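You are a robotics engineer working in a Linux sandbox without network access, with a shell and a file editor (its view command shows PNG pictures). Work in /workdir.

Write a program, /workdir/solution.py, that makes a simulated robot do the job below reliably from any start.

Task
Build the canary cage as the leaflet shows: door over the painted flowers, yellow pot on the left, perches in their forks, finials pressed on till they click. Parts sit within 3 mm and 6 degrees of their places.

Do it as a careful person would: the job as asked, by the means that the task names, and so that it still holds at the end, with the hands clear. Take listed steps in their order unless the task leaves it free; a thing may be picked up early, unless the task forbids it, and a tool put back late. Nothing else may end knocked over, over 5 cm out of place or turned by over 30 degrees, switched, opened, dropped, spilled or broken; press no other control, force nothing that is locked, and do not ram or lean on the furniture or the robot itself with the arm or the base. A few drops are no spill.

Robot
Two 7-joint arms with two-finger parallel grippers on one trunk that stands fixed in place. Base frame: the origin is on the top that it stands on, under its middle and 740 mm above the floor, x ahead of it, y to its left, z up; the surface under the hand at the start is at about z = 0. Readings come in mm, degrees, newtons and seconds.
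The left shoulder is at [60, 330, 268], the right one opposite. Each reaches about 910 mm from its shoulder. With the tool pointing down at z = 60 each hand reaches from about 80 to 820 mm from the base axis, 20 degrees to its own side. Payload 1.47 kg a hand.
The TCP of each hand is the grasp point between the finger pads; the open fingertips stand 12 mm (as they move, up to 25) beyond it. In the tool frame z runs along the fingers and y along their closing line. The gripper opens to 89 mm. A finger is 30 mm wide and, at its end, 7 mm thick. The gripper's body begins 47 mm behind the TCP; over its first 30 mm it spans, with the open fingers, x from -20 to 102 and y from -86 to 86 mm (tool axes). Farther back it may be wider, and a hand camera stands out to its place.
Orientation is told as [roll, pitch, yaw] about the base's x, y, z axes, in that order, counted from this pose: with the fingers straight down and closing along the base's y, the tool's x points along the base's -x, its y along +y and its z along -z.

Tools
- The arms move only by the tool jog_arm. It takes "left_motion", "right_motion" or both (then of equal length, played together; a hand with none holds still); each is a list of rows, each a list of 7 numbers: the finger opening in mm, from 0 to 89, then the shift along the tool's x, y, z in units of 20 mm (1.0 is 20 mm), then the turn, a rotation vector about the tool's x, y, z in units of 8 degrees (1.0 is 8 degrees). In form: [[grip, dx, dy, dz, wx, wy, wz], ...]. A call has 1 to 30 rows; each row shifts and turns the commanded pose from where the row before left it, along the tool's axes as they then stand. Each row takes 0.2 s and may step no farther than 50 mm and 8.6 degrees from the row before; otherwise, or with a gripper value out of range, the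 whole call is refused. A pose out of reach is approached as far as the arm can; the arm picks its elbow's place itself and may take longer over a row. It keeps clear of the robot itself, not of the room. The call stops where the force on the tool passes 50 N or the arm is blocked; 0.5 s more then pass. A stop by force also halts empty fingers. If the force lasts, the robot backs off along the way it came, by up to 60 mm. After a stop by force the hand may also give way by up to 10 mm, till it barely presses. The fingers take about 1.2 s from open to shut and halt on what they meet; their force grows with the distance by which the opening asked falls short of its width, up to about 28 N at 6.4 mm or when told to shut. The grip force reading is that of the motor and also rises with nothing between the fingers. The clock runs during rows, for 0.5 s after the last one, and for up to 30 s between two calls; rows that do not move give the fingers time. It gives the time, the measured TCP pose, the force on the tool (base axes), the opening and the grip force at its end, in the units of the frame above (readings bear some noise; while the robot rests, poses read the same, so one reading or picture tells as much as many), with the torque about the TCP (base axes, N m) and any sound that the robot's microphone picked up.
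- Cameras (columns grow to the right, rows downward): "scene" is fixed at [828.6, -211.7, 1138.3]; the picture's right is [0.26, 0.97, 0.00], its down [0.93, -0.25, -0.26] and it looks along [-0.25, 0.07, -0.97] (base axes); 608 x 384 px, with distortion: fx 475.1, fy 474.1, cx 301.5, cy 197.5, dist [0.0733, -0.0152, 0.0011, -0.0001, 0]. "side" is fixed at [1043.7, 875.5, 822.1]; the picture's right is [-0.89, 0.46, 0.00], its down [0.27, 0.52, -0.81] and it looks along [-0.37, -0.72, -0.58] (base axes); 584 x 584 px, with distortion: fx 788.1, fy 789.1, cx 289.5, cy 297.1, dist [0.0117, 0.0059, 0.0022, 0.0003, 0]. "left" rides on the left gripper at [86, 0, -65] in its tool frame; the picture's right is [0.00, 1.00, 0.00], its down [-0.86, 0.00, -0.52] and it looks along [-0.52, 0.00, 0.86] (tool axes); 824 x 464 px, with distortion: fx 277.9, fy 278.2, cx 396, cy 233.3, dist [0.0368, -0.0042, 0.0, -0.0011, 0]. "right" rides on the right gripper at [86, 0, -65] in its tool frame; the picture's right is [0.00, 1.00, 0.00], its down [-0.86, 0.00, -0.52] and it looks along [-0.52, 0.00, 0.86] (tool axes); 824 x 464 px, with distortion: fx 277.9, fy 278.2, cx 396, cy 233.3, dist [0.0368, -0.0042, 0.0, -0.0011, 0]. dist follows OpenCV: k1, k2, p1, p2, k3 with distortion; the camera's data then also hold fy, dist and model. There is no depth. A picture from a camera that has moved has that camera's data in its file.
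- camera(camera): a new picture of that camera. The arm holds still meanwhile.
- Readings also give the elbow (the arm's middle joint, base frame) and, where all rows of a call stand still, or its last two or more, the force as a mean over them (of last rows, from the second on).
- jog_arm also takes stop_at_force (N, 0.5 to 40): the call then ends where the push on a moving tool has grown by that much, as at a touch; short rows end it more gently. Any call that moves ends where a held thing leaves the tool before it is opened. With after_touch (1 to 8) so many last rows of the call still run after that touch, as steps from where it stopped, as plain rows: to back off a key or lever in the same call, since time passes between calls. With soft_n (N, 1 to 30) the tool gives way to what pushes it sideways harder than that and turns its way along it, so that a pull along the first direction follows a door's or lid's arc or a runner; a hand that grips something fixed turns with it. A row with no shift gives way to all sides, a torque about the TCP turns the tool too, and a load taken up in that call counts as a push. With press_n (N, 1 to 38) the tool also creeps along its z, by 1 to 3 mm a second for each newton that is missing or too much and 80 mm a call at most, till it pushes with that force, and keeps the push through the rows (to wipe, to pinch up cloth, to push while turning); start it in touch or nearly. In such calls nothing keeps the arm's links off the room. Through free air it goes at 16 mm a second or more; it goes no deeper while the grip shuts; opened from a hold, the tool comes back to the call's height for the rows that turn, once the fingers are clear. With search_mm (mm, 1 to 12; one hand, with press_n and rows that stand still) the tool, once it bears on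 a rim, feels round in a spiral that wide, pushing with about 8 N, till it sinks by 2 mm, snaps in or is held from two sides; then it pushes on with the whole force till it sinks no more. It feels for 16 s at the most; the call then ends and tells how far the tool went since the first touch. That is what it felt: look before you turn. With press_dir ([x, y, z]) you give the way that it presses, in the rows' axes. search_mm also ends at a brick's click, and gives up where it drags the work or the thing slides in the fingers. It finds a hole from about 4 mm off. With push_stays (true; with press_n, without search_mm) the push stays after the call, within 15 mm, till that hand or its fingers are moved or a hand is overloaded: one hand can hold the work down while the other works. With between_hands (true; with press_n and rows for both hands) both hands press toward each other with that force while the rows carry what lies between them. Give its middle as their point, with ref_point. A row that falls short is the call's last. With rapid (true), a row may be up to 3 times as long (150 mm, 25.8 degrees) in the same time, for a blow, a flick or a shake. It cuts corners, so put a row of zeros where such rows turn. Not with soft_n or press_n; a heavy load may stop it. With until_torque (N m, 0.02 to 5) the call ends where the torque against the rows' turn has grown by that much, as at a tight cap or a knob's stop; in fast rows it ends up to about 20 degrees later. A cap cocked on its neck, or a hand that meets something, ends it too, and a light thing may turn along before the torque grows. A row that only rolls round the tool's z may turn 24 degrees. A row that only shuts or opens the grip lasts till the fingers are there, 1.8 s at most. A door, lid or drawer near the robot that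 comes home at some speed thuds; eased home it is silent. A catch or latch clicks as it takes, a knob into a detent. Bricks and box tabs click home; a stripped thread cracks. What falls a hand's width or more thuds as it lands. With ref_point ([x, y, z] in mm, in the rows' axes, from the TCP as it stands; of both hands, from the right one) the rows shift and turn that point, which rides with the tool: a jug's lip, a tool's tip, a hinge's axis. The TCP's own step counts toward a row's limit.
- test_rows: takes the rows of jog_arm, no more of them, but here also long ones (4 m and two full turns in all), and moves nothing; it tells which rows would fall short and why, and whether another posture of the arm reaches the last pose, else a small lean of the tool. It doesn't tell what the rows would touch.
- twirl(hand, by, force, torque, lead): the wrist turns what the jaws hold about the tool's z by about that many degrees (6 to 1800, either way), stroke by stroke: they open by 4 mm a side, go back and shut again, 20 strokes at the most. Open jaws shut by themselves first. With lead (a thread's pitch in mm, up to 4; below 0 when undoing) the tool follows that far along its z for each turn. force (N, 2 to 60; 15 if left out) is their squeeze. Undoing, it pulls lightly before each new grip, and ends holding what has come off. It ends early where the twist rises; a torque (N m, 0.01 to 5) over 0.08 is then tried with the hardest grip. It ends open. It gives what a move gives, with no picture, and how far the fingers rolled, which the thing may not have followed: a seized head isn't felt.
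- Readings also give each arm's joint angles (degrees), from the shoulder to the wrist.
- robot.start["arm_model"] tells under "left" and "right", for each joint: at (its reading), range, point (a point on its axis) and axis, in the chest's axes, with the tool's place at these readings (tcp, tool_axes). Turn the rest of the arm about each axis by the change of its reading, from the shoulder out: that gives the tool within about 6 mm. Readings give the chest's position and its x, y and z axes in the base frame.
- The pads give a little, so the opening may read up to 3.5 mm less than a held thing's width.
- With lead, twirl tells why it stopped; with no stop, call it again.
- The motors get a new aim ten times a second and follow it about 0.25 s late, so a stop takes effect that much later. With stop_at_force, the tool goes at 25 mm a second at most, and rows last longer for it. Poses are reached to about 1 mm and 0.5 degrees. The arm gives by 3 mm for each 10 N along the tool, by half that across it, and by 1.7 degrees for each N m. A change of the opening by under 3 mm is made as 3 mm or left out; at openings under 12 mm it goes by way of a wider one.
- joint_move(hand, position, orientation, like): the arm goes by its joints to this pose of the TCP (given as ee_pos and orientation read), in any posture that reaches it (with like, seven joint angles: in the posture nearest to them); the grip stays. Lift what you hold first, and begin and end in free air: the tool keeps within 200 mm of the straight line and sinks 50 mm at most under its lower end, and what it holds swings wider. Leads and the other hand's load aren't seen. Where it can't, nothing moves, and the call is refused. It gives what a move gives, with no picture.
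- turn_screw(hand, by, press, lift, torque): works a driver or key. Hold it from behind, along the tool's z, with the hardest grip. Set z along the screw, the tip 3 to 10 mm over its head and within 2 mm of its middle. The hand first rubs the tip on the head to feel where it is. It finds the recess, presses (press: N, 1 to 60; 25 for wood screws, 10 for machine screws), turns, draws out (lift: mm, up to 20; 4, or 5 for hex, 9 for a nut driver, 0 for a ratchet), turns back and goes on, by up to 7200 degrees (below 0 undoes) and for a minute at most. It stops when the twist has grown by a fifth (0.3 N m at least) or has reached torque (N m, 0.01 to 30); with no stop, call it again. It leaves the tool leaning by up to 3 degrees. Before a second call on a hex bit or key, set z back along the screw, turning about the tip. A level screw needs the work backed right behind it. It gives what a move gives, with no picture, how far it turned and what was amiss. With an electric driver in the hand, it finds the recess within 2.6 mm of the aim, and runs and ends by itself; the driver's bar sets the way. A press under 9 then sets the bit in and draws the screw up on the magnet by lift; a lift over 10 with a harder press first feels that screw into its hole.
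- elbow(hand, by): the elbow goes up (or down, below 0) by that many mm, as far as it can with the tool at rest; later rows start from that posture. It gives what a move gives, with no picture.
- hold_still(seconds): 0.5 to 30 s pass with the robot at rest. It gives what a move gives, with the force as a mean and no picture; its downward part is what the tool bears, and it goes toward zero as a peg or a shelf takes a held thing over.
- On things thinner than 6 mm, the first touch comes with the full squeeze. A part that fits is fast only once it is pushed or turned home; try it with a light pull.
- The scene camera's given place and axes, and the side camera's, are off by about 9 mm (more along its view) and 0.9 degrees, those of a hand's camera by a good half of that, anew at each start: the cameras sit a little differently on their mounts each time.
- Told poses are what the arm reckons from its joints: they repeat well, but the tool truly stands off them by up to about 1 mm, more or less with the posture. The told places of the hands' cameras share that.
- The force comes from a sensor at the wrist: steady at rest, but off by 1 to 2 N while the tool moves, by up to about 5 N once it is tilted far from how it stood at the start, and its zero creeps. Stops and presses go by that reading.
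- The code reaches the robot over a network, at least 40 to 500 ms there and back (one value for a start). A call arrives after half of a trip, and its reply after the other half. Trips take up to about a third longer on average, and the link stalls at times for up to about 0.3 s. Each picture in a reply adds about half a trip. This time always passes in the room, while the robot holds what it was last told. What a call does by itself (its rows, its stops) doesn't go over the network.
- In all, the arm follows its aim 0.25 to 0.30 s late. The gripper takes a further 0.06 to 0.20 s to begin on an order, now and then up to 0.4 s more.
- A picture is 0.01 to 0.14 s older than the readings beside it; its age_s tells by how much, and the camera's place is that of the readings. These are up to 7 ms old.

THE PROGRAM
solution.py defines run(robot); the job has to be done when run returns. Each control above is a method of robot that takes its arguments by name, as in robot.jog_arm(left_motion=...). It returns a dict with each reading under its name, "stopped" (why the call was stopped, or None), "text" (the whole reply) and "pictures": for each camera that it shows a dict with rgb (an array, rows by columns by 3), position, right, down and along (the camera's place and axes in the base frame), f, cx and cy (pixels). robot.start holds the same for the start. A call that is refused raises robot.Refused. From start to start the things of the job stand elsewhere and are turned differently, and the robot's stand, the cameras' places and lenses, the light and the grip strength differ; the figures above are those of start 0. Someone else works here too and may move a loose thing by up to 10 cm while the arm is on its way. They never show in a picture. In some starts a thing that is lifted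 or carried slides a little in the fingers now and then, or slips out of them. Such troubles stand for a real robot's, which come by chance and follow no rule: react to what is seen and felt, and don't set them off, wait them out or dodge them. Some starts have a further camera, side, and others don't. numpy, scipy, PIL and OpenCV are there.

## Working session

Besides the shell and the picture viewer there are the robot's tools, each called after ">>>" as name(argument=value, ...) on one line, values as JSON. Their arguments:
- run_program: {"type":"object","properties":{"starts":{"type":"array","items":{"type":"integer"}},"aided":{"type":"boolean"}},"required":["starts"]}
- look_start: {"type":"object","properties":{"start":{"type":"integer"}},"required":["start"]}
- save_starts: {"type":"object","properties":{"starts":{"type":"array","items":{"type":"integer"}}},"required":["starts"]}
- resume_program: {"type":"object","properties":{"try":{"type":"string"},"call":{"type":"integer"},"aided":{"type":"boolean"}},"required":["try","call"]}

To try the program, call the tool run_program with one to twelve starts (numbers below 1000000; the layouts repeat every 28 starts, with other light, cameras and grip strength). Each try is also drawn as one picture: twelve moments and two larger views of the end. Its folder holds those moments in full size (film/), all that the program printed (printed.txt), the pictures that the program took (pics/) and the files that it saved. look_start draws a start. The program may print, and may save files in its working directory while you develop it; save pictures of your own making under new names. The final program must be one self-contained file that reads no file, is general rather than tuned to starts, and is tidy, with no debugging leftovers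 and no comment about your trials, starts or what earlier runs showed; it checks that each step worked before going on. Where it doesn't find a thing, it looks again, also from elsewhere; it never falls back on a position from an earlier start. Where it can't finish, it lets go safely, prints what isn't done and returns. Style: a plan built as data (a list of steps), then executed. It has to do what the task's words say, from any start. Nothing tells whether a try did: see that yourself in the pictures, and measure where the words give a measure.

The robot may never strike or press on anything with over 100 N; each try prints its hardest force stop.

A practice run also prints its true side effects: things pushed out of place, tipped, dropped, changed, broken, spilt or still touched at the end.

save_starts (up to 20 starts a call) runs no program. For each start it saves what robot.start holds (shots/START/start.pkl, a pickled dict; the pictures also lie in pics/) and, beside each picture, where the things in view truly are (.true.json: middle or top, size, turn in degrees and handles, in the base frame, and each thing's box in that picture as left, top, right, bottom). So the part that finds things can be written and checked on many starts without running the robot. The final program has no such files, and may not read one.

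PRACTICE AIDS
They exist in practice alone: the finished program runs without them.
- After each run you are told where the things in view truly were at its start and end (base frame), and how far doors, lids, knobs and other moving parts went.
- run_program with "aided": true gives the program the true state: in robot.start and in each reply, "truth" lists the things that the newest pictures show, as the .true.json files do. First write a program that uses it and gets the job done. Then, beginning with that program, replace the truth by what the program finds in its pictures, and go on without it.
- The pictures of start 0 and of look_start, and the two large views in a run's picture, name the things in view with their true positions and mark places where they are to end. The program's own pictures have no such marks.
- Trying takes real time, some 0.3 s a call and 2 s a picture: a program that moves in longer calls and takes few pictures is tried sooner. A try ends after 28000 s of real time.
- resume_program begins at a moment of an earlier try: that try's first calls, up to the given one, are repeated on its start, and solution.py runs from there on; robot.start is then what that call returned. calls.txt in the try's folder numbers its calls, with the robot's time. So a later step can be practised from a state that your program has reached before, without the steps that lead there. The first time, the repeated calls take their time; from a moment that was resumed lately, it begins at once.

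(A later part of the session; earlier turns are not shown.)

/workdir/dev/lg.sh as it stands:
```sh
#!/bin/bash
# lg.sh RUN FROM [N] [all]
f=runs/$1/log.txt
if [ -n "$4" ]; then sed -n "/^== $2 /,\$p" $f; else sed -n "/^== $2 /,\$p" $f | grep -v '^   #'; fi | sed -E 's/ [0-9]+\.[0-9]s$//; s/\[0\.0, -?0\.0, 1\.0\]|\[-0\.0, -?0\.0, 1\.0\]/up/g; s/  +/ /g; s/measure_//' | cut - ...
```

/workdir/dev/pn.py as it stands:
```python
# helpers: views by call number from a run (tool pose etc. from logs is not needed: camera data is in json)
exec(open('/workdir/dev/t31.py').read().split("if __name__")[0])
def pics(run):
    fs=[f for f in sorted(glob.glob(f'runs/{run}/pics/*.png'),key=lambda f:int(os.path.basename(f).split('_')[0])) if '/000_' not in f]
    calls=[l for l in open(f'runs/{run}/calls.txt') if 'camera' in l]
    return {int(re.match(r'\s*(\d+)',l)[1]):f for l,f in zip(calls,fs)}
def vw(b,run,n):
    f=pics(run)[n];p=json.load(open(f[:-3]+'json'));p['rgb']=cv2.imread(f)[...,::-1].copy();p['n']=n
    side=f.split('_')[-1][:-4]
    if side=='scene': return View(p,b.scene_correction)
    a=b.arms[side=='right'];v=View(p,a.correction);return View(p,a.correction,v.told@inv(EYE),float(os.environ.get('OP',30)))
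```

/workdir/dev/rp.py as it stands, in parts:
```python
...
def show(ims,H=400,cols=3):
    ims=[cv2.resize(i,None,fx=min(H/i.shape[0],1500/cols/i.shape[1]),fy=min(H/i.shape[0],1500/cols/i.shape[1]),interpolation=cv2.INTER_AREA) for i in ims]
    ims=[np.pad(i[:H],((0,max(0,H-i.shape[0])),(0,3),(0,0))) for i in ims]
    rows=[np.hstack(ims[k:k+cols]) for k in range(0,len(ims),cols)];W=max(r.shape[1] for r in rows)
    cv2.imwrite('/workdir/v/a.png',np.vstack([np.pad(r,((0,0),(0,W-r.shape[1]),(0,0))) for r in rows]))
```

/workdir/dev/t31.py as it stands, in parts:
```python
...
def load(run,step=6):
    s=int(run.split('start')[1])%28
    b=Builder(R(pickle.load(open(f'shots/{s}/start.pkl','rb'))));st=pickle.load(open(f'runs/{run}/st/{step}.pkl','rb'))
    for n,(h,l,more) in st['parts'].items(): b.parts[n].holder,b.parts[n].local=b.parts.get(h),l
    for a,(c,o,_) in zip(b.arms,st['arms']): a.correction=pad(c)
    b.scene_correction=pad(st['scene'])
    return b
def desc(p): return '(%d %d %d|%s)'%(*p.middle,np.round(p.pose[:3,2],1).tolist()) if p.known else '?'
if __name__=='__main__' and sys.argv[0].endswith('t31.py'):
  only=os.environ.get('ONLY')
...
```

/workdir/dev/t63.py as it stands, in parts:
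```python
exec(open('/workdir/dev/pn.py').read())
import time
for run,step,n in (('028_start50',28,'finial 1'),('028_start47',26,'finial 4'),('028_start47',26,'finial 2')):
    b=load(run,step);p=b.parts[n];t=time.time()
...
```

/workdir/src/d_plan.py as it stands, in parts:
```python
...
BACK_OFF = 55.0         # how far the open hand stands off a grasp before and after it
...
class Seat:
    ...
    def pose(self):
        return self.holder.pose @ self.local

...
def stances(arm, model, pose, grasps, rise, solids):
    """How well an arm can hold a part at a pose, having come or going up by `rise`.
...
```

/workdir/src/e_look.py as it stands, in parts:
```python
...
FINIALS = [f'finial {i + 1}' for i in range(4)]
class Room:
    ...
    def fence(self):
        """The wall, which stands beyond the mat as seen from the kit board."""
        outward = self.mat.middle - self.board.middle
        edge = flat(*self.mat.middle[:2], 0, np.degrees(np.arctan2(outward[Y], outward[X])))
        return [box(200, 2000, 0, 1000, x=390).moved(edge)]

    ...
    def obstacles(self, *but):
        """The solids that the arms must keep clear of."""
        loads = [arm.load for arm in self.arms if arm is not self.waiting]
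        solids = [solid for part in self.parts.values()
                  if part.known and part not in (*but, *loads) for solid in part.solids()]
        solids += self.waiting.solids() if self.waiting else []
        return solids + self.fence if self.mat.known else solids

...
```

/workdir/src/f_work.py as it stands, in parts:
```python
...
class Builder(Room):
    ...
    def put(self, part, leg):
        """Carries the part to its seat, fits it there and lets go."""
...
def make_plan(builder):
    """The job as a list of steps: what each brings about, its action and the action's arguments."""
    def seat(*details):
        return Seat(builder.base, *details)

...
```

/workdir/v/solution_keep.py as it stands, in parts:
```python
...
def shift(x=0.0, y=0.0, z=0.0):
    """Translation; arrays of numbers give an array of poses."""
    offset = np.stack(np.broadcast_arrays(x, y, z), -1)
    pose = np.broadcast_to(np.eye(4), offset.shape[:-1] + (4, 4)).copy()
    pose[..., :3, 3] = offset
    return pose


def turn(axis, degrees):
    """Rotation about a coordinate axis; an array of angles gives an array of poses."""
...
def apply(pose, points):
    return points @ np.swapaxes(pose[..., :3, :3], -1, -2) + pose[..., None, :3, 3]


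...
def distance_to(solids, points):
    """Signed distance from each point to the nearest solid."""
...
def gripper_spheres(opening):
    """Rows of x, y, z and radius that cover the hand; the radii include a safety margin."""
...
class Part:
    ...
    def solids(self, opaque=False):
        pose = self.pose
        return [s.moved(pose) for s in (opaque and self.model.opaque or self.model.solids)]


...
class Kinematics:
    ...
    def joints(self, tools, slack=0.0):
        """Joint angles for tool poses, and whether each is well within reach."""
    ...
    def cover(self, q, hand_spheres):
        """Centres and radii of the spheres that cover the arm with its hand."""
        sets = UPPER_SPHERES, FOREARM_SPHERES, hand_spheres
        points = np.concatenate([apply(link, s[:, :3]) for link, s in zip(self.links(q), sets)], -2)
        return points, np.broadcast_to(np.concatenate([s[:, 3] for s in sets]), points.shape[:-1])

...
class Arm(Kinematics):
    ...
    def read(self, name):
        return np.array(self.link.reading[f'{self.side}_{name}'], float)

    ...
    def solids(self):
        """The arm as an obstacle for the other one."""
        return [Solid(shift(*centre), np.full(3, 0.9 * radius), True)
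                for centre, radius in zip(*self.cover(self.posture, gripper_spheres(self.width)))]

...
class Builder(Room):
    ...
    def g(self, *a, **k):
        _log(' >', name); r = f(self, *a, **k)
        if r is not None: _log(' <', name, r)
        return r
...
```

```bash
cd /workdir; cat src/b_vision.py
```

```text
# -------------------------------------------------------------------------------------- vision

# Ranges of ln(red / green), ln(blue / green) and ln(brightness / that of the table).
COLOURS = {
    'green': [((-1.2, -0.25), (-0.45, -0.02), (-2.0, 1.0))],
    'red': [((0.4, 1.3), (-0.6, 0.05), (-2.0, 1.0))],
    'mat': [((-0.6, -0.13), (0.07, 0.32), (-1.5, 1.0))],
    'blue': [((-1.4, -0.1), (0.31, 1.3), (-2.0, 1.2)), ((-0.3, -0.08), (0.16, 0.4), (0.35, 1.2))],
    'yellow': [((-0.05, 0.35), (-2.2, -0.6), (-2.0, 1.5)), ((-0.02, 0.12), (-0.7, -0.25), (0.2, 1.5))],
    'wood': [((0.08, 0.42), (-0.85, -0.25), (-2.0, 1.5))],
    'bark': [((0.2, 0.7), (-0.5, -0.05), (-1.6, 0.1)), ((0.08, 0.7), (-0.5, 0.0), (-1.6, -0.22))],
    'sand': [((-0.09, 0.09), (-0.26, -0.05), (0.1, 1.2))],
    'grey': [((-0.12, 0.12), (-0.2, 0.1), (-1.0, 1.2))],
    'white': [((-0.12, 0.12), (-0.14, 0.1), (0.25, 1.5)), ((-0.1, 0.04), (-0.08, 0.04), (-1.3, 0.3))],
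    'black': [((-0.3, 0.3), (-0.3, 0.3), (-4.0, -0.4))],
    'table': [((-0.01, 0.2), (-0.34, -0.06), (-0.8, 0.5))],
    'paper': [((-0.14, 0.1), (-0.09, 0.12), (0.0, 1.5))],
}
SOFTNESS = 0.06, 0.05, 0.15
TABLE_TONES = 0.06, -0.13
# A camera's correction holds its place, turn, focal length (%), centre (pixels) and colour cast.
GEOMETRY, CAST = slice(0, 9), slice(9, 11)
CAMERA_SPREAD = np.array([5, 5, 7, 0.6, 0.6, 0.6, 0.4, 0.8, 0.8])
POSTURE_SPREAD = np.array([0.6, 0.6, 0.6, 0.15, 0.15, 0.15])      # the tool off its told pose
PROFILE_STEP, EDGE_NOISE = 0.5, 0.7     # pixels
BLEED = 0.4                             # pixels by which a whole outline may look wider
DRIFT = 0.8                             # pixels by which a whole picture may disagree with others
KNOWN = 0.2                             # weight of a colour that known things account for
CERTAIN = 0.95                          # score of a fit that ends the search for a better one
TABLE = (50, -780), (950, 780)          # corners of the area in which things are looked for
random = np.random.default_rng(1)


class View:
    """A picture with its camera; for a hand's camera also with the tool's pose and its opening."""

    def __init__(self, picture, correction, tool=None, opening=89.0):
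        self.picture, self.tool, self.opening = picture, tool, opening
        self.cover = [] if tool is None else [solid.moved(tool) for solid in finger_solids(opening)]
        axes = np.array([picture[name] for name in ('right', 'down', 'along')]).T
        self.told = shift(*picture['position'])
        self.told[:3, :3] = Rotation.from_matrix(axes).as_matrix()
        self.correct(correction[GEOMETRY])
        self.light = cv2.GaussianBlur((picture['rgb'] / np.float32(255)) ** 2, (0, 0), 0.7)
        self.corner = np.array(self.light.shape[1::-1]) - 1
        red, green, blue = np.moveaxis(np.log(np.sqrt(self.light) + 0.016), -1, 0)
        red, blue = red - correction[CAST][0], blue - correction[CAST][1]
        dull = (np.abs(red - green - 0.07) < 0.09) & (np.abs(blue - green + 0.18) < 0.11)
        table = np.percentile(green[dull & (green > -1.7)], 45) if dull.mean() > 0.03 else -0.9
        self.tones = red - green, blue - green, green - table
        self.maps, self.fresh = {}, 1.0

    def correct(self, correction):
        self.correction, self.pose = correction, self.told @ nudge(correction)
        self.eye = self.pose[:3, 3]
        self.focal = np.array([self.picture['f'], self.picture['fy']]) * (1 + correction[6] / 100)
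        self.centre = np.array([self.picture['cx'], self.picture['cy']]) - 0.4 + correction[7:]

    def project(self, points):
        local = (points - self.eye) @ self.pose[:3, :3]
        ahead = local[..., Z] > 0.3 * norm(local)
        x, y = np.moveaxis(local[..., :2] / np.maximum(local[..., 2:], 1e-3), -1, 0)
        x, y = np.where(ahead, x, 3.0), np.where(ahead, y, 0.0)
        k1, k2, p1, p2, k3 = self.picture['dist']
        r = np.minimum(x * x + y * y, 4.0)
        bulge = 1 + r * (k1 + r * (k2 + r * k3))
        return self.centre + self.focal * np.stack([
            x * bulge + 2 * p1 * x * y + p2 * (r + 2 * x * x),
            y * bulge + 2 * p2 * x * y + p1 * (r + 2 * y * y)], -1)

    def inside(self, pixels, border=4):
        return np.all((pixels > border) & (pixels < self.corner - border), -1)

    def sees(self, points, solids):
        seen = self.inside(self.project(points))
        seen[seen] = ~hidden_by(self.cover + list(solids), points[seen], self.eye)
        return seen

    def without(self, solids):
        """The same view, in which colours count for little where these solids account for them."""
        other = copy.copy(self)
        other.maps, other.fresh = {}, np.ones(self.light.shape[:2], np.float32)
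        for solid in solids:
            pixels = self.project(solid.skin())
            pixels = pixels[self.inside(pixels, -60)]
            if len(pixels) > 2:
                cv2.fillConvexPoly(other.fresh, cv2.convexHull(np.rint(pixels).astype(np.int32)), KNOWN)
        other.fresh = cv2.erode(other.fresh, np.ones((3, 3)))
        return other

    def pick(self, image, pixels):
        """The values of the pixels nearest to these places."""
        column, row = np.moveaxis(np.clip(np.rint(pixels), 0, self.corner).astype(int), -1, 0)
        return image[row, column]

    def colour(self, *names):
        """How well each pixel shows one of the colours, from 0 to 1."""
        for name in set(names) - set(self.maps):
            within = [[np.minimum(tone - low, high - tone) / soft
                       for tone, (low, high), soft in zip(self.tones, ranges, SOFTNESS)]
                      for ranges in COLOURS[name]]
            self.maps[name] = np.clip(np.min(within, 1).max(0) + 0.5, 0, 1) * self.fresh
        return reduce(np.maximum, [self.maps[name] for name in names])


def anneal(score, starts, spread, count=600):
    """A random search from several starts, in ever smaller steps; gives the best row."""
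    for scale in (1, 0.6, 0.35, 0.2, 0.1, 0.05):
        parents = starts[random.integers(len(starts), size=count)]
        trials = np.vstack([starts, parents + scale * spread * random.normal(size=parents.shape)])
        starts = trials[np.argsort(-score(trials, scale))[:max(3, int(24 * scale))]]
    return starts[0]


def likeness(views, model, poses):
    """How well the colours in the pictures agree with the model at each pose; 1 at best."""
    total = 0.0
    for view in views:
        for colour, weight, points in model.marks:
            pixels = view.project(apply(poses, points))
            inside = view.inside(pixels, 0)
            share = np.sum(view.pick(view.colour(colour), pixels) * inside, -1)
            total = total + weight * share / np.maximum(inside.sum(-1), 0.7 * len(points))
    return total / len(views)


def detect(views, model, solids, near=None, radius=None, count=1, grounds=()):
    """Rough poses in which the pictures may show the model lying, each with its likeness."""
    colour, _, points = model.marks[0]
    step = np.clip(model.size / 12, 3, 16)
    low, high = TABLE if near is None else (near[:2] - radius, near[:2] + radius)
    places = grid(*[np.arange(a, b, step) for a, b in zip(low, high)], [0])
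    found = []
    for rest, ground in itertools.product(model.rests, (*model.grounds, *grounds)):
        pivot = apply(rest, points).mean(0)
        spots = places + (0, 0, ground + pivot[Z])
        for view in views:
            scale = view.focal[0] / norm(spots.mean(0) - view.eye) if len(spots) else 0
            blur = np.ones((1 + 2 * int(model.size * scale / 8),) * 2, np.uint8)
            spots = spots[view.pick(cv2.dilate(view.colour(colour), blur), view.project(spots)) > 0.6]
            spots = spots[view.sees(spots, solids)]
        turning = abs(rest[Z, Z]) < 0.99 or not model.round
        yaws = np.arange(0, 360, 30 if model.size < 60 else 8) if turning else [0]
        lying = shift(*-pivot) @ rest

        def score(rows, _=None):
            return likeness(views, model, flat(*rows.T) @ lying)

        rows = np.c_[np.repeat(spots, len(yaws), 0), np.tile(yaws, len(spots))]
        scores = np.concatenate([score(part) for part in np.array_split(rows, 1 + len(rows) // 5000)])
        for _ in range(count):
            if len(rows):
                best = anneal(score, rows[[scores.argmax()]], np.array([step, step, 0, 6 * turning]), 120)
                found.append((score(best[None])[0], flat(*best) @ lying))
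                apart = norm(rows[:, :2] - best[:2]) > model.size / 2
                rows, scores = rows[apart], scores[apart]
    return sorted(found, key=lambda item: -item[0])


def detect_anyhow(views, model, solids, near, radius):
    """Rough poses in which pictures from several sides may show the model, however it has fallen.

    Space is cut into cells, each of which counts as far as the pictures all show the model's
    colour there.  Poses are drawn at random and then jolted toward the cells that count.
    """
    colour, _, points = model.marks[0]
    groups = [(weight, group) for name, weight, group in model.marks if name == colour]
    weights = np.concatenate([np.full(len(group), weight / len(group)) for weight, group in groups])
    marked = np.vstack([group for _, group in groups])
    step, reach = np.clip(max(model.size, radius) / 40, 2, 4), radius + model.size / 2
    low = np.r_[near[:2] - reach, -step]
    high = np.r_[near[:2] + reach, min(near[Z] + reach, POST_TOP + BASE_TOP)]
    cells = np.stack(np.meshgrid(*[np.arange(a, b, step) for a, b in zip(low, high)], indexing='ij'), -1)
    agreed, total, seen = np.ones(cells.shape[:3]), 0, 0
    for view in views:
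        pixels = view.project(cells)
        inside = view.inside(pixels, 0) & (view.pick(view.without(view.cover).fresh, pixels) == 1)
        shown = view.pick(view.colour(colour), pixels)
        agreed *= np.where(inside, np.minimum(0.2 + shown / KNOWN, 1), 1)
        total, seen = total + shown * inside, seen + inside
    worth = agreed * total / np.maximum(seen, 0.7 * len(views)) * (cells[..., Z] > 0) * (seen > 1)
    worth[worth > 0.02] *= distance_to(solids, cells[worth > 0.02]) > 0
    chances = np.maximum(worth - 1.5 * KNOWN, 0).ravel() ** 2
    if not chances.any():
        return []
    worth = np.pad(worth, 1)

    def score(poses, volume):
        index = np.rint((apply(poses, marked) - low) / step).astype(int) + 1
        return volume[tuple(np.moveaxis(np.clip(index, 0, np.array(volume.shape) - 1), -1, 0))] @ weights

    def jolted(poses, scale):
        moves = shift(*(model.middle + scale * random.normal(size=(len(poses), 3))).T)
        turns = random.normal(size=(len(poses), 3)) * 2 * scale / model.size
        moves[:, :3, :3] = Rotation.from_rotvec(turns).as_matrix()
        return poses @ moves @ shift(*-model.middle)

    count = 300000
    yaw, slope, roll = random.uniform(-180, 180, (3, count))
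    spots = random.choice(cells.reshape(-1, 3), count, p=chances / chances.sum())
    poses = (shift(*spots.T) @ turn(Z, yaw) @ turn(X, slope)
             @ turn(Y, np.where(np.arange(count) % 2, roll, 0)) @ shift(*-random.choice(points, count).T))
    for scale, kept in zip(np.geomspace(model.size / 25, 1, 16), np.geomspace(4000, 200, 16).astype(int)):
        volume = gaussian_filter(worth, scale / step / 2)
        if len(poses) == count:
            scores = np.concatenate([score(part, volume) for part in np.array_split(poses, 15)])
        poses = np.tile(poses[np.argsort(-scores)[:kept]], (24000 // kept, 1, 1))
        poses[kept:] = jolted(poses[kept:], scale)
        scores = score(poses, volume).reshape(-1, kept)
        poses, scores = poses[scores.argmax(0) * kept + np.arange(kept)], scores.max(0)
    found = []
    for pose in poses[np.argsort(-scores)]:
        cloud = apply(pose, points)
        if all(norm(cloud[:, None] - apply(other, points)).min(1).max() > model.size / 15 for other in found):
            found.append(pose)
    return found[:10]


def outline(profile, eye):
    """Points that may lie on the outline of a turned surface, with their directions."""
    rows = [circle(r, z, count=int(4 + 2 * r)) for r, z in profile]
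    for (r0, z0), (r1, z1) in zip(profile, profile[1:]):
        side = (r0 + (r1 - r0) * (eye[Z] - z0) / (z1 - z0)) / norm(eye[:2])
        for sign in (-1, 1) if abs(side) < 1 else ():
            a = np.arctan2(eye[Y], eye[X]) + sign * np.arccos(side)
            rows.append(line((r0 * np.cos(a), r0 * np.sin(a), z0),
                             (r1 * np.cos(a), r1 * np.sin(a), z1), max(1.5, (z1 - z0) / 20)))
    return rows


class Edges:
    """Where a picture should show the edges of a model at a pose, and the edges it has there."""

    def __init__(self, view, model, pose, solids):
        eye, own = apply(inv(pose), view.eye[None])[0], model.opaque or model.solids
        rows = np.vstack(model.edges + outline(model.profile, eye))
        sharp = np.arange(len(rows)) < sum(map(len, model.edges))
        points, rays = rows[:, :3], unit(rows[:, :3] - eye)
        aside = np.cross(rays, rows[:, 3:])
        keep = (norm(aside) > 0.1) & ~hidden_by(own, points, eye)
        keep[keep] = view.sees(apply(pose, points[keep]), solids)
        points, rays, aside = points[keep], rays[keep], unit(aside[keep])
        filled = [hidden_by(own, eye + 9 * (points + 1.2 * sign * aside - eye), eye, 0) for sign in (1, -1)]
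        inward = filled[0] * 1 - filled[1]
        keep = np.flatnonzero(sharp[keep] | (inward != 0))
        cells = np.floor(view.project(apply(pose, points[keep])) / 1.5)
        keep = keep[np.unique(cells @ (1, 4096), return_index=True)[1]]
        self.view, self.model, self.pose, self.points = view, model, pose, points[keep]
        shaded = view.tool is not None and norm((view.tool - pose)[:3, 3]) < 40
        self.tint = min(model.tint, 0.2) if shaded else model.tint
        self.outer = inward[keep] != 0      # on the outline; `across` then points into the model
        self.pixels = view.project(apply(pose, self.points))
        along = unit(view.project(apply(pose, self.points + np.cross(aside, rays)[keep])) - self.pixels)
        self.along, self.across = along, along[:, ::-1] * (-1, 1) * np.where(inward[keep] < 0, -1, 1)[:, None]

    def offsets(self, pose):
        """How far across itself each edge is moved in the picture by another pose."""
        return np.sum((self.view.project(apply(pose, self.points)) - self.pixels) * self.across, -1)

    def scan(self, reach):
        """Looks across each edge for steps in the light that have the model's colour on a side."""
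        self.steps = PROFILE_STEP * np.arange(-int(reach / PROFILE_STEP), int(reach / PROFILE_STEP) + 1)
        self.strength = self.place = np.zeros((0, len(self.steps)))
        if not len(self.points):
            return self
        wide = np.r_[self.steps[0] + PROFILE_STEP * np.arange(-4, 0), self.steps,
                     self.steps[-1] + PROFILE_STEP * np.arange(1, 5)]
        places = self.pixels[:, None] + self.across[:, None] * wide[:, None]
        light = sum(cv2.remap(self.view.light, (places + k * self.along[:, None]).astype(np.float32),
                              None, cv2.INTER_LINEAR, borderMode=cv2.BORDER_REPLICATE)
                    for k in (-1, 0, 1))
        slope = norm(light[:, 2:] - light[:, :-2])
        before, at, after = slope[:, 2:-4], slope[:, 3:-3], slope[:, 4:-2]
        contrast = norm(light[:, 8:] - light[:, :-8]) / (norm(light[:, 8:] + light[:, :-8]) + 0.03)
        colour = self.view.pick(self.view.colour(*self.model.colours), places)
        within, beside = colour[:, 8:], colour[:, :-8]
        if self.model is FINIAL:        # in shade it is known only by being brighter than the ground
            brighter = light[:, 8:, 0] > light[:, :-8, 0]
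            within, beside = np.maximum(within, 0.6) * brighter, beside * 0.7
        fitting = np.where(self.outer[:, None], within * (1 - 0.6 * beside), np.maximum(within, beside))
        peak = (at > before) & (at >= after)
        self.strength = peak * np.clip(contrast / 0.1 - 0.3, 0, 1) * (1 - self.tint * (1 - fitting))
        self.place = self.steps + PROFILE_STEP / 2 * (before - after) / np.minimum(
            before - 2 * at + after, -1e-9)
        return self

    def nearness(self, blur):
        """For each place across each edge, how near and how clear a step is, from 0 to 1."""
        gaps = (self.steps[:, None] - self.steps) / blur
        return np.minimum(self.strength @ np.exp(-gaps ** 2 / 2), 1)

    def match(self, blur):
        """The offset of the step that each edge is taken to be, and a weight for it."""
        weights = self.strength * np.exp(-np.minimum(self.place / blur, 20) ** 2 / 2)
        rows, best = np.arange(len(weights)), weights.argmax(1)
        return np.clip(self.place[rows, best], -20, 20), weights[rows, best]


@dataclass
class Fit:
    pose: np.ndarray
    support: float      # share of the expected edges that the pictures show
    count: int          # of the expected edge points


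def fit(views, model, pose, solids, spread, frame=None, riders=()):
    """Moves a model to where its edges agree with the pictures.

    `spread` tells how far the pose may be off, in shifts and turns about the axes of `frame`.
    `riders` are further models that move with it, each with its pose on it.
    """
    if not views:
        return Fit(pose, 0.0, 0)
    if frame is None:
        frame = shift(*apply(pose, model.middle[None])[0])
    spread, six = np.array(spread, float), np.zeros(6)
    pieces, views = [(model, np.eye(4)), *riders], [copy.copy(view) for view in views]

    def posed(values):
        return frame @ nudge(values * spread) @ inv(frame) @ pose

    def sighted():
        now, edges = posed(six), []
        for piece, local in pieces:
            screens = solids + [solid.moved(now @ place) for other, place in pieces
                                if place is not local for solid in other.opaque or other.solids]
            edges += [Edges(view, piece, now @ local, screens) for view in views]
        moves = [posed(six + 0.01 * step) @ inv(now) for step in np.eye(6)]
        slopes = [np.concatenate([e.offsets(move @ e.pose) for e in edges]) for move in moves]
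        return edges, np.array(slopes).T * 100

    for width in (1.0, 0.3):
        edges, slopes = sighted()
        if len(slopes) < 6:
            return Fit(pose, 0.0, 0)
        sway = width * np.percentile(norm(slopes), 70)
        reach = np.clip(4 * sway, 4, 70)
        edges, rows, tables = [e.scan(reach) for e in edges], np.arange(len(slopes)), {}

        def score(trials, scale):
            blur = max(0.7, 0.3 * scale * sway)
            if blur not in tables:
                tables[blur] = np.vstack([e.nearness(blur) for e in edges])
            index = np.rint((trials @ slopes.T - edges[0].steps[0]) / PROFILE_STEP).astype(int)
            values = tables[blur][rows, np.clip(index, 0, len(edges[0].steps) - 1)]
            return values.mean(1) - 0.006 * np.sum((six + trials) ** 2, 1)

        six = six + anneal(score, np.zeros((1, 6)), width * np.ones(6), 2500)
    drift, drifted = DRIFT * (len(views) > 1), np.zeros(2 * len(views))
    for blur in (1.5, 1.2, 0.8, 0.6):
        edges, slopes = sighted()
        offsets, weights = np.hstack([e.scan(4).match(blur) for e in edges])
        drifts = np.vstack([np.kron([e.view is view for view in views], e.across) for e in edges])
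        slopes = np.c_[slopes, drift * drifts, BLEED * np.concatenate([e.outer for e in edges])]
        normal = slopes.T * weights / EDGE_NOISE ** 2
        step = np.linalg.solve(normal @ slopes + np.eye(len(normal)), normal @ offsets - np.r_[six, drifted, 0])
        six, drifted = six + step[:6], drifted + step[6:-1]
        for view, pixels in zip(views, drift * step[6:-1].reshape(-1, 2)):
            view.centre = view.centre + pixels
    return Fit(posed(six), weights.mean() if len(weights) else 0.0, len(weights))


def best_of(views, model, fits):
    """The fit that edges and colours together bear out best."""
    return max(fits, key=lambda found: found.support + likeness(views, model, found.pose) / 2)


def recognise(views, model, solids, near, radius, grounds=(), guesses=(), last=None):
    """The fits of a thing near a place, each with a score; the best comes first.

    `grounds` are heights of further tops that it may lie on, `guesses` poses that it may have,
    and `last` is the pose from which it fell.
    """
    def scored(pose, spread, handicap=0.0):
        found = fit(views, model, pose, solids, spread)
        evidence = found.support * found.count / (found.count + 12)
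        skin = apply(found.pose, model.skin)
        gaps = np.minimum(distance_to(solids, skin), skin[:, Z])
        afloat, sunk = gaps.min() - 2, np.mean(gaps < -3)
        handicap += np.clip(afloat / 40, 0, 0.2) + min(sunk, 0.3)
        if model.flips and not model.round and last is not None:
            spun = norm(as_six(inv(last) @ nearest_twin(model, found.pose, last))[3:])
            handicap += 0.2 * max(-found.pose[Z, Z], 0) + 0.05 * spun / 180
        return evidence + likeness(views, model, found.pose) / 2 - handicap, found

    def best(count):
        return sorted(results, key=lambda item: -item[0])[:count]

    count, sway = 1 if radius < model.size else 3, min(700 / model.size, 10)
    level, free = (4, 4, 0.5, 0.5, 0.5, 2.5 * sway), (4, 4, 4, sway, sway, sway)
    results = [scored(guess, (3, 3, 1, 1.5, 1.5, 2)) for guess in guesses]
    results += [scored(rough, level) for _, rough in detect(views, model, solids, near, radius, count, grounds)[:8 * count]]
    results += [scored(found.pose @ flip, level) for _, found in best(2 * count) for flip in model.flips]
    if len(views) > 1 and not any(score > CERTAIN for score, _ in results):
        roughs = [found.pose for _, found in best(3)] + detect_anyhow(views, model, solids, near, radius)
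        results += [scored(rough, free, 0.07) for rough in roughs]
        results += [scored(found.pose @ flip, free, 0.07) for _, found in best(3) for flip in model.flips]
    return best(6)


def calibrate(views, base):
    """Finds the correction of a hand's camera from its pictures of the base and the fingertips.

    Gives the correction, the pose at which this arm sees the base, and the misfit in pixels.
    """
    model, tool, sets = base.model, views[0].tool, []
    for view in views:
        pose = base.pose
        for _, rough in detect([view], model, [], base.middle, 45)[:1]:
            pose = nearest_twin(model, rough, pose)
        sets.append(Edges(view, model, fit([view], model, pose, [], (5, 5, 5, 1, 1, 2)).pose, []).scan(4))
    spread = np.r_[CAMERA_SPREAD, 30, 30, 5, np.tile(POSTURE_SPREAD, len(views))]

    def arrange(values):
        camera, (x, y, yaw), errors = np.split(values * spread, [9, 12])
        for view in views:
            view.correct(camera)
        return base.pose @ flat(x, y, 0, yaw), errors.reshape(-1, 6)

    def gaps(values):
        pose, errors = arrange(values)
        poses = [pose @ nudge(error) for error in errors] + [tool]
        return np.concatenate([(edges.offsets(pose) - offsets)[weights > 0.3]
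                               for edges, pose, (offsets, weights) in zip(sets, poses, matches)])

    def residuals(values, scale):
        gap = gaps(values)
        return np.r_[np.sign(gap) * scale * np.sqrt(np.log1p((gap / scale) ** 2)), values / 2]

    values = np.zeros(len(spread))
    for last in (False, True):
        matches = [edges.match(1.2) for edges in sets]
        for scale in (20, 2, 0.5):
            values = least_squares(residuals, values, args=(scale,)).x
        pose = arrange(values)[0]
        if not last:
            views[0].cover = []
            seen = fit(views[:1], FINGERS, tool, [], (2, 2, 2, 0, 0, 0), tool).pose
            sets.append(Edges(views[0], FINGERS, seen, []).scan(4))
    return views[0].correction, pose, np.median(np.abs(gaps(values)))


def colour_cast(views, near, solids):
    """How far the colour of the bare table near a place is off its true one."""
    points = near * (1, 1, 0) + grid(range(-300, 100, 15), range(-250, 250, 15), [0])
    points = points[distance_to(solids, points) > 25]
    tones = [view.pick(np.dstack(view.tones[:2]), view.project(points[view.sees(points, solids)]))
             for view in views]
    return np.clip(np.median(np.vstack([*tones, TABLE_TONES]), 0) - TABLE_TONES, -0.1, 0.1)


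def flower_contrast(view, pose, solids):
    """How much redder than the paint beside them the flowers' places look; None if hidden."""
    flowers = grid(np.add.outer((-28, 0, 28), (-5, 0, 5)).ravel(), [-90.6], (13, 18, 23))
    bare = grid((-90, -75, -60, 60, 75, 90), [-90.6], (13, 18, 23))
    reds = []
    for points in (apply(pose, flowers), apply(pose, bare)):
        seen = view.sees(points, solids)
        if seen.mean() < 0.45:
            return None
        reds.append(np.median(view.pick(view.light, view.project(points[seen]))[:, 0]))
    return np.log((reds[0] + 0.002) / (reds[1] + 0.002))


def nearest_twin(model, pose, like):
    """Of the poses in which the model looks as it does at `pose`, the one most like `like`."""
    twins = pose @ model.symmetry
    twin = twins[np.sum(twins[:, :3, :3] * like[:3, :3], (1, 2)).argmax()]
    return twin @ turn(Z, as_six(inv(twin) @ like)[5]) if model.round else twin
```

```bash
cd /workdir; cat > dev/t65.py <<'E'
exec(open('/workdir/dev/pn.py').read())
def why(run,step,name,pose=None):
    b=load(run,step);p=b.parts[name];seat=make_plan(b)[step][2][1];m=p.model
    if pose is not None:p.put(pose)
    S=b.obstacles(p)
    print(run,name,desc(p),'seat',seat.pose[:3,3])
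    for a in b.arms:
        for nm,ss in (('solids',S),('free',[])):
            here=stances(a,m,p.pose,m.grasps,m.lift,ss);home=stances(a,m,shift(z=seat.short)@seat.pose,m.grasps,seat.hover-seat.short,ss)
            home[[not g.steady for g in m.grasps]]=np.inf
            print('  ',a.side,nm,'here',np.isfinite(here.min(1)).sum(),here.min().round(1),'home',np.isfinite(home.min(1)).sum(),home.min().round(1),'both',np.isfinite(here.min(1)+home.min(1)).sum())
    return b,p,seat
if __name__=='__main__':
    why('034_start67',19,'perch 2');why('034_start64',28,'finial 4');why('034_start69',28,'finial 4');why('034_start57',7,'tray')
E
python dev/t65.py; for s in 64 69; do W=170 dev/lg.sh 034_start$s 28 8; done; W=170 dev/lg.sh 034_start70 26 14
```

```text
034_start67 perch 2 (682 56 29|[-0.0, -1.0, 0.0]) seat [ 589.57 -126.37  108.94]
   left solids here 10 0.1 home 0 inf both 0
   left free here 10 0.1 home 10 0.1 both 10
   right solids here 0 inf home 6 0.2 both 0
   right free here 10 0.2 home 10 0.0 both 10
034_start64 finial 4 (719 -657 9|[-1.0, -0.1, 0.0]) seat [ 432.37 -286.55  184.04]
   left solids here 0 inf home 63 0.5 both 0
   left free here 0 inf home 90 0.1 both 0
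   right solids here 0 inf home 93 0.0 both 0
   right free here 31 0.8 home 93 0.0 both 9
034_start69 finial 4 (766 -555 8|[0.4, -0.9, 0.0]) seat [ 460.22 -114.05  184.08]
   left solids here 0 inf home 87 0.0 both 0
   left free here 0 inf home 93 0.0 both 0
   right solids here 0 inf home 93 0.0 both 0
   right free here 4 0.9 home 93 0.0 both 0
034_start57 tray (725 -77 22|[0.0, 0.0, 1.0]) seat [475.49  -3.73  24.17]
   left solids here 0 inf home 6 0.8 both 0
   left free here 0 inf home 6 0.1 both 0
   right solids here 0 inf home 6 0.7 both 0
   right free here 6 0.0 home 6 0.0 both 6
== 28 finial put on call 1142 real 2833
 > locate
 fit inspect<g mat pics[1148, 1151] sup 0.95 n109 d[-0.2 -1.3 -0. 0. 0. 0. ] -> (569.3 -464.0 -0.0|0.1|up) 0.1s 
 recognise finial pics[1148, 1151] r15 0.95/0.70/116(734.3 -656.7 8.9|3.5|[-1.0, -0.06, 0.0]) 0.94/0.70/115(734.3 -656.8 8.7|3.2|[-1.0, -0.05, 0.02]) 0.59/0.37/72(727.0 -
 LEG finial 4 None
 LEG finial 4 None
 !! Trouble no grasp brings the finial 4 to its place
 > locate
== 28 finial put on call 883 real 2182
 > locate
 fit inspect<g mat pics[889, 892] sup 0.84 n108 d[-0.5 0. -0.1 -0. 0. -0.2] -> (580.3 -438.4 -0.1|175.4|up) 0.1s 
 recognise finial pics[889, 892] r15 1.02/0.74/134(759.5 -541.1 9.5|-63.8|[0.44, -0.9, -0.01]) 1.01/0.73/135(759.4 -541.1 9.2|-63.6|[0.44, -0.9, -0.0]) 0.70/0.35/121(767.
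 LEG finial 4 None
 LEG finial 4 None
 !! Trouble no grasp brings the finial 4 to its place
 > locate
== 26 finial put on call 748 real 1923
 LEG finial 3 right rest c12.6 at[20.3 -0. 0.6] z[-0.97, 0.0, 0.26] (705.0 -590.7 23.0|123.0|[0.54, -0.84, 0.0])>(438.0 2.5 23.4|151.9|[-0.71, -0.71, -0.0])
 LEG finial 4 right rest c12.9 at[-20.3 0. 0.6] z[0.97, -0.0, 0.26] (719.4 -546.8 23.0|177.0|[1.0, -0.05, -0.0])>(438.0 2.5 23.4|-28.1|[-1.0, -0.0, -0.0])
 > locate
 fit inspect<g mat pics[754, 757] sup 0.80 n120 d[ 0.7 1.3 0. -0. 0. -0.1] -> (568.6 -472.0 0.0|-175.9|up) 0.1s 
 recognise finial pics[754, 757] r15 0.97/0.68/131(704.0 -589.8 23.1|122.6|[0.54, -0.84, 0.0]) 0.95/0.66/133(704.0 -590.0 23.0|123.0|[0.54, -0.84, 0.01]) 0.62/0.25/133(71
 LEG finial 3 right rest c12.5 at[20.3 -0. 0.6] z[-0.97, 0.0, 0.26] (704.0 -589.8 23.1|122.6|[0.54, -0.84, 0.0])>(438.0 2.5 23.4|151.9|[-0.71, -0.71, -0.0])
 > take
 fit look_again<seize finial pics[762] sup 0.63 n58 d[-0.6 -2.7 -0. 0. 0. -0.8] -> (703.6 -592.4 23.1|121.9|[0.53, -0.85, 0.0]) 0.1s 
 fit look_again<seize finial pics[766] sup 0.55 n58 d[-0.1 -0.7 -0.2 0. 0. -0.2] -> (703.5 -593.1 22.9|-134.3|[0.53, -0.85, -0.0]) 0.1s 
 fit look_again<seize finial pics[771] sup 0.49 n57 d[ 0.7 -0.6 -0.2 0.2 0.1 1.6] -> (703.8 -594.0 22.7|-57.0|[0.55, -0.84, -0.0]) 0.1s 
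 > put
 > aim
 fit load1<seen finial pics[782] sup 0.53 n34 d[ 0.4 0. 1. -0. 0.5 0. ] -> (438.7 3.1 53.1|-146.0|[-0.71, -0.71, -0.01]) 0.1s 
```

```bash
cd /workdir; cat > dev/t66.py <<'E'
exec(open('/workdir/dev/t65.py').read().split("if __name__")[0])
from collections import Counter
def blockers(b,p,a,pose,rise):
    m=p.model;c=stances(a,m,pose,m.grasps,rise,[]);C=Counter()
    named=[(n,q.solids()) for n,q in b.parts.items() if q.known and q is not p]+[('fence',b.fence)]
    for g,s in zip(*np.where(np.isfinite(c))):
        t=pose@m.symmetry[s]@m.grasps[g].tool
        q=a.joints(np.array([t,t@shift(z=-BACK_OFF),shift(z=rise)@t]))[0];k=[]
        for n,ss in named:
            P,R=a.cover(q,gripper_spheres(m.grasps[g].opening));d=distance_to(ss,P)-R
            if d.min()<0: i=np.unravel_index(d.argmin(),d.shape);k.append((n,int(i[0]),int(i[1]) if i[1]<8 else 'hand',int(d.min()//5*5)))
        C[tuple(k)]+=1
    for k,v in C.most_common(6): print('      ',v,k)
if __name__=='__main__':
  for run,step,n,ai in (('034_start67',19,'perch 2',1),('034_start64',28,'finial 4',1),('034_start69',28,'finial 4',1),('034_start57',7,'tray',1)):
    b=load(run,step);p=b.parts[n];print(run,desc(p));blockers(b,p,b.arms[ai],p.pose,p.model.lift)
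    print('  ',*[n+desc(q) for n,q in b.parts.items() if n in('leaflet','mat','board','roof')], b.fence[0].pose[:2,3])
E
python dev/t66.py
```

```text
034_start67 (682 56 29|[-0.0, -1.0, 0.0])
       4 (('board', 0, 'hand', -15), ('post 2', 0, 7, -5))
       4 (('leaflet', 0, 1, -15),)
       4 (('leaflet', 0, 1, -45), ('board', 0, 'hand', -5))
       3 (('leaflet', 0, 1, -30),)
       2 (('leaflet', 0, 1, -10),)
       2 (('leaflet', 0, 1, -5), ('board', 0, 'hand', -5))
   leaflet(237 -391 131|[-0.0, 0.0, 1.0]) board(585 127 16|[0.0, 0.0, 1.0]) mat(565 -463 6|[0.0, -0.0, 1.0]) roof(477 -551 64|[-0.0, -0.0, 1.0]) [ 553.14 -852.81]
034_start64 (719 -657 9|[-1.0, -0.1, 0.0])
       14 (('leaflet', 0, 1, -15),)
       9 (('leaflet', 0, 1, -10),)
       6 (('leaflet', 0, 1, -30), ('fence', 1, 'hand', -50))
       4 (('leaflet', 0, 0, -10),)
       2 (('leaflet', 0, 1, -40),)
       2 (('leaflet', 0, 1, -20), ('fence', 1, 'hand', -40))
   leaflet(221 -394 131|[0.0, -0.0, 1.0]) board(580 142 15|[-0.0, -0.0, 1.0]) mat(569 -462 6|[-0.0, 0.0, 1.0]) roof(492 -175 226|[0.0, 0.0, 1.0]) [ 562.45 -852.66]
034_start69 (766 -555 8|[0.4, -0.9, 0.0])
       4 (('leaflet', 0, 1, -30), ('mat', 0, 'hand', -10))
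   leaflet(248 -396 132|[-0.0, 0.0, 1.0]) board(577 146 16|[0.0, 0.0, 1.0]) mat(580 -438 7|[-0.0, -0.0, 1.0]) roof(574 -168 226|[0.0, 0.0, 1.0]) [ 583.32 -828.41]
034_start57 (725 -77 22|[0.0, 0.0, 1.0])
       6 (('roof', 0, 'hand', -5),)
   leaflet(510 -370 79|[-0.7, -0.6, -0.2]) board(272 195 15|[0.0, 0.0, 1.0]) mat(661 -219 6|[0.0, 0.0, 1.0]) roof(670 -225 65|[-0.0, 0.0, 1.0]) [ 928.31 -503.6 ]
```

```bash
cd /workdir; ls shots/*/pics/*side*.png | head -30; ls shots/0 shots/0/pics; grep -l UPPER dev/*.py
```

```text
shots/0/pics/000_side.png
shots/1/pics/000_side.png
shots/10/pics/000_side.png
shots/11/pics/000_side.png
shots/12/pics/000_side.png
shots/13/pics/000_side.png
shots/14/pics/000_side.png
shots/15/pics/000_side.png
shots/16/pics/000_side.png
shots/17/pics/000_side.png
shots/18/pics/000_side.png
shots/19/pics/000_side.png
shots/2/pics/000_side.png
shots/20/pics/000_side.png
shots/21/pics/000_side.png
shots/22/pics/000_side.png
shots/23/pics/000_side.png
shots/24/pics/000_side.png
shots/25/pics/000_side.png
shots/26/pics/000_side.png
shots/27/pics/000_side.png
shots/3/pics/000_side.png
shots/4/pics/000_side.png
shots/5/pics/000_side.png
shots/6/pics/000_side.png
shots/7/pics/000_side.png
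shots/8/pics/000_side.png
shots/9/pics/000_side.png
shots/0:
pics
start.pkl

shots/0/pics:
000_left.json
000_left.png
000_left.true.json
000_right.json
000_right.png
000_right.true.json
000_scene.json
000_scene.png
000_scene.true.json
000_side.json
000_side.png
000_side.true.json
```

```bash
cd /workdir; python - <<'E'
exec(open('/workdir/dev/pn.py').read())
ims=[]
for run in ('034_start64','034_start69','034_start57','034_start73'):
    b=load(run,7);L=b.parts['leaflet']
    slope = shift(z=3.5) @ turn(X, 61.2)
    print(run,'leaflet',L.pose[:3,3],np.degrees(np.arctan2(L.pose[1,0],L.pose[0,0])),'top edge',apply(L.pose@slope,np.array([[-212,303,0],[212,303,0]])).round().tolist(),[desc(b.parts[n]) for n in FINIALS])
    f=[f for n,f in pics(run).items() if 'scene' in f][0];ims.append(cv2.imread(f))
show(ims,470,2)
E
```

```text
034_start64 leaflet [ 316.93 -394.78   -0.74] 89.58632579733269 top edge [[171.0, -606.0, 269.0], [174.0, -182.0, 269.0]] ['(631 -545 23|[0.0, -1.0, 0.0])', '(705 -538 29|[-0.0, 0.0, 1.0])', '(637 -598 23|[1.0, 0.3, -0.0])', '(719 -656 9|[-1.0, -0.1, 0.0])']
034_start69 leaflet [ 345.42 -403.94    1.42] 85.61017035526687 top edge [[181.0, -604.0, 269.0], [213.0, -181.0, 269.0]] ['(629 -525 23|[0.9, -0.5, 0.0])', '(658 -580 23|[0.5, 0.9, 0.0])', '(709 -524 29|[-0.0, 0.0, 1.0])', '(766 -555 8|[0.4, -0.9, -0.0])']
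034_start57 leaflet [ 591.83 -299.65  202.52] 131.22841428762953 top edge [[558.0, -611.0, 0.0], [279.0, -292.0, 1.0]] ['(800 -173 22|[0.7, 0.7, -0.0])', '(845 -191 22|[0.6, -0.8, 0.0])', '(863 -210 22|[-0.0, -1.0, 0.0])', '(829 -152 22|[-0.8, -0.6, 0.2])']
034_start73 leaflet [ 334.08 -434.06    1.15] 86.09937045398733 top edge [[171.0, -636.0, 268.0], [200.0, -213.0, 269.0]] ['(651 -547 29|[0.0, 0.0, 1.0])', '(736 -536 23|[-0.3, 1.0, -0.0])', '(684 -621 9|[-1.0, -0.2, 0.0])', '(773 -570 9|[-0.5, -0.9, 0.0])']
```

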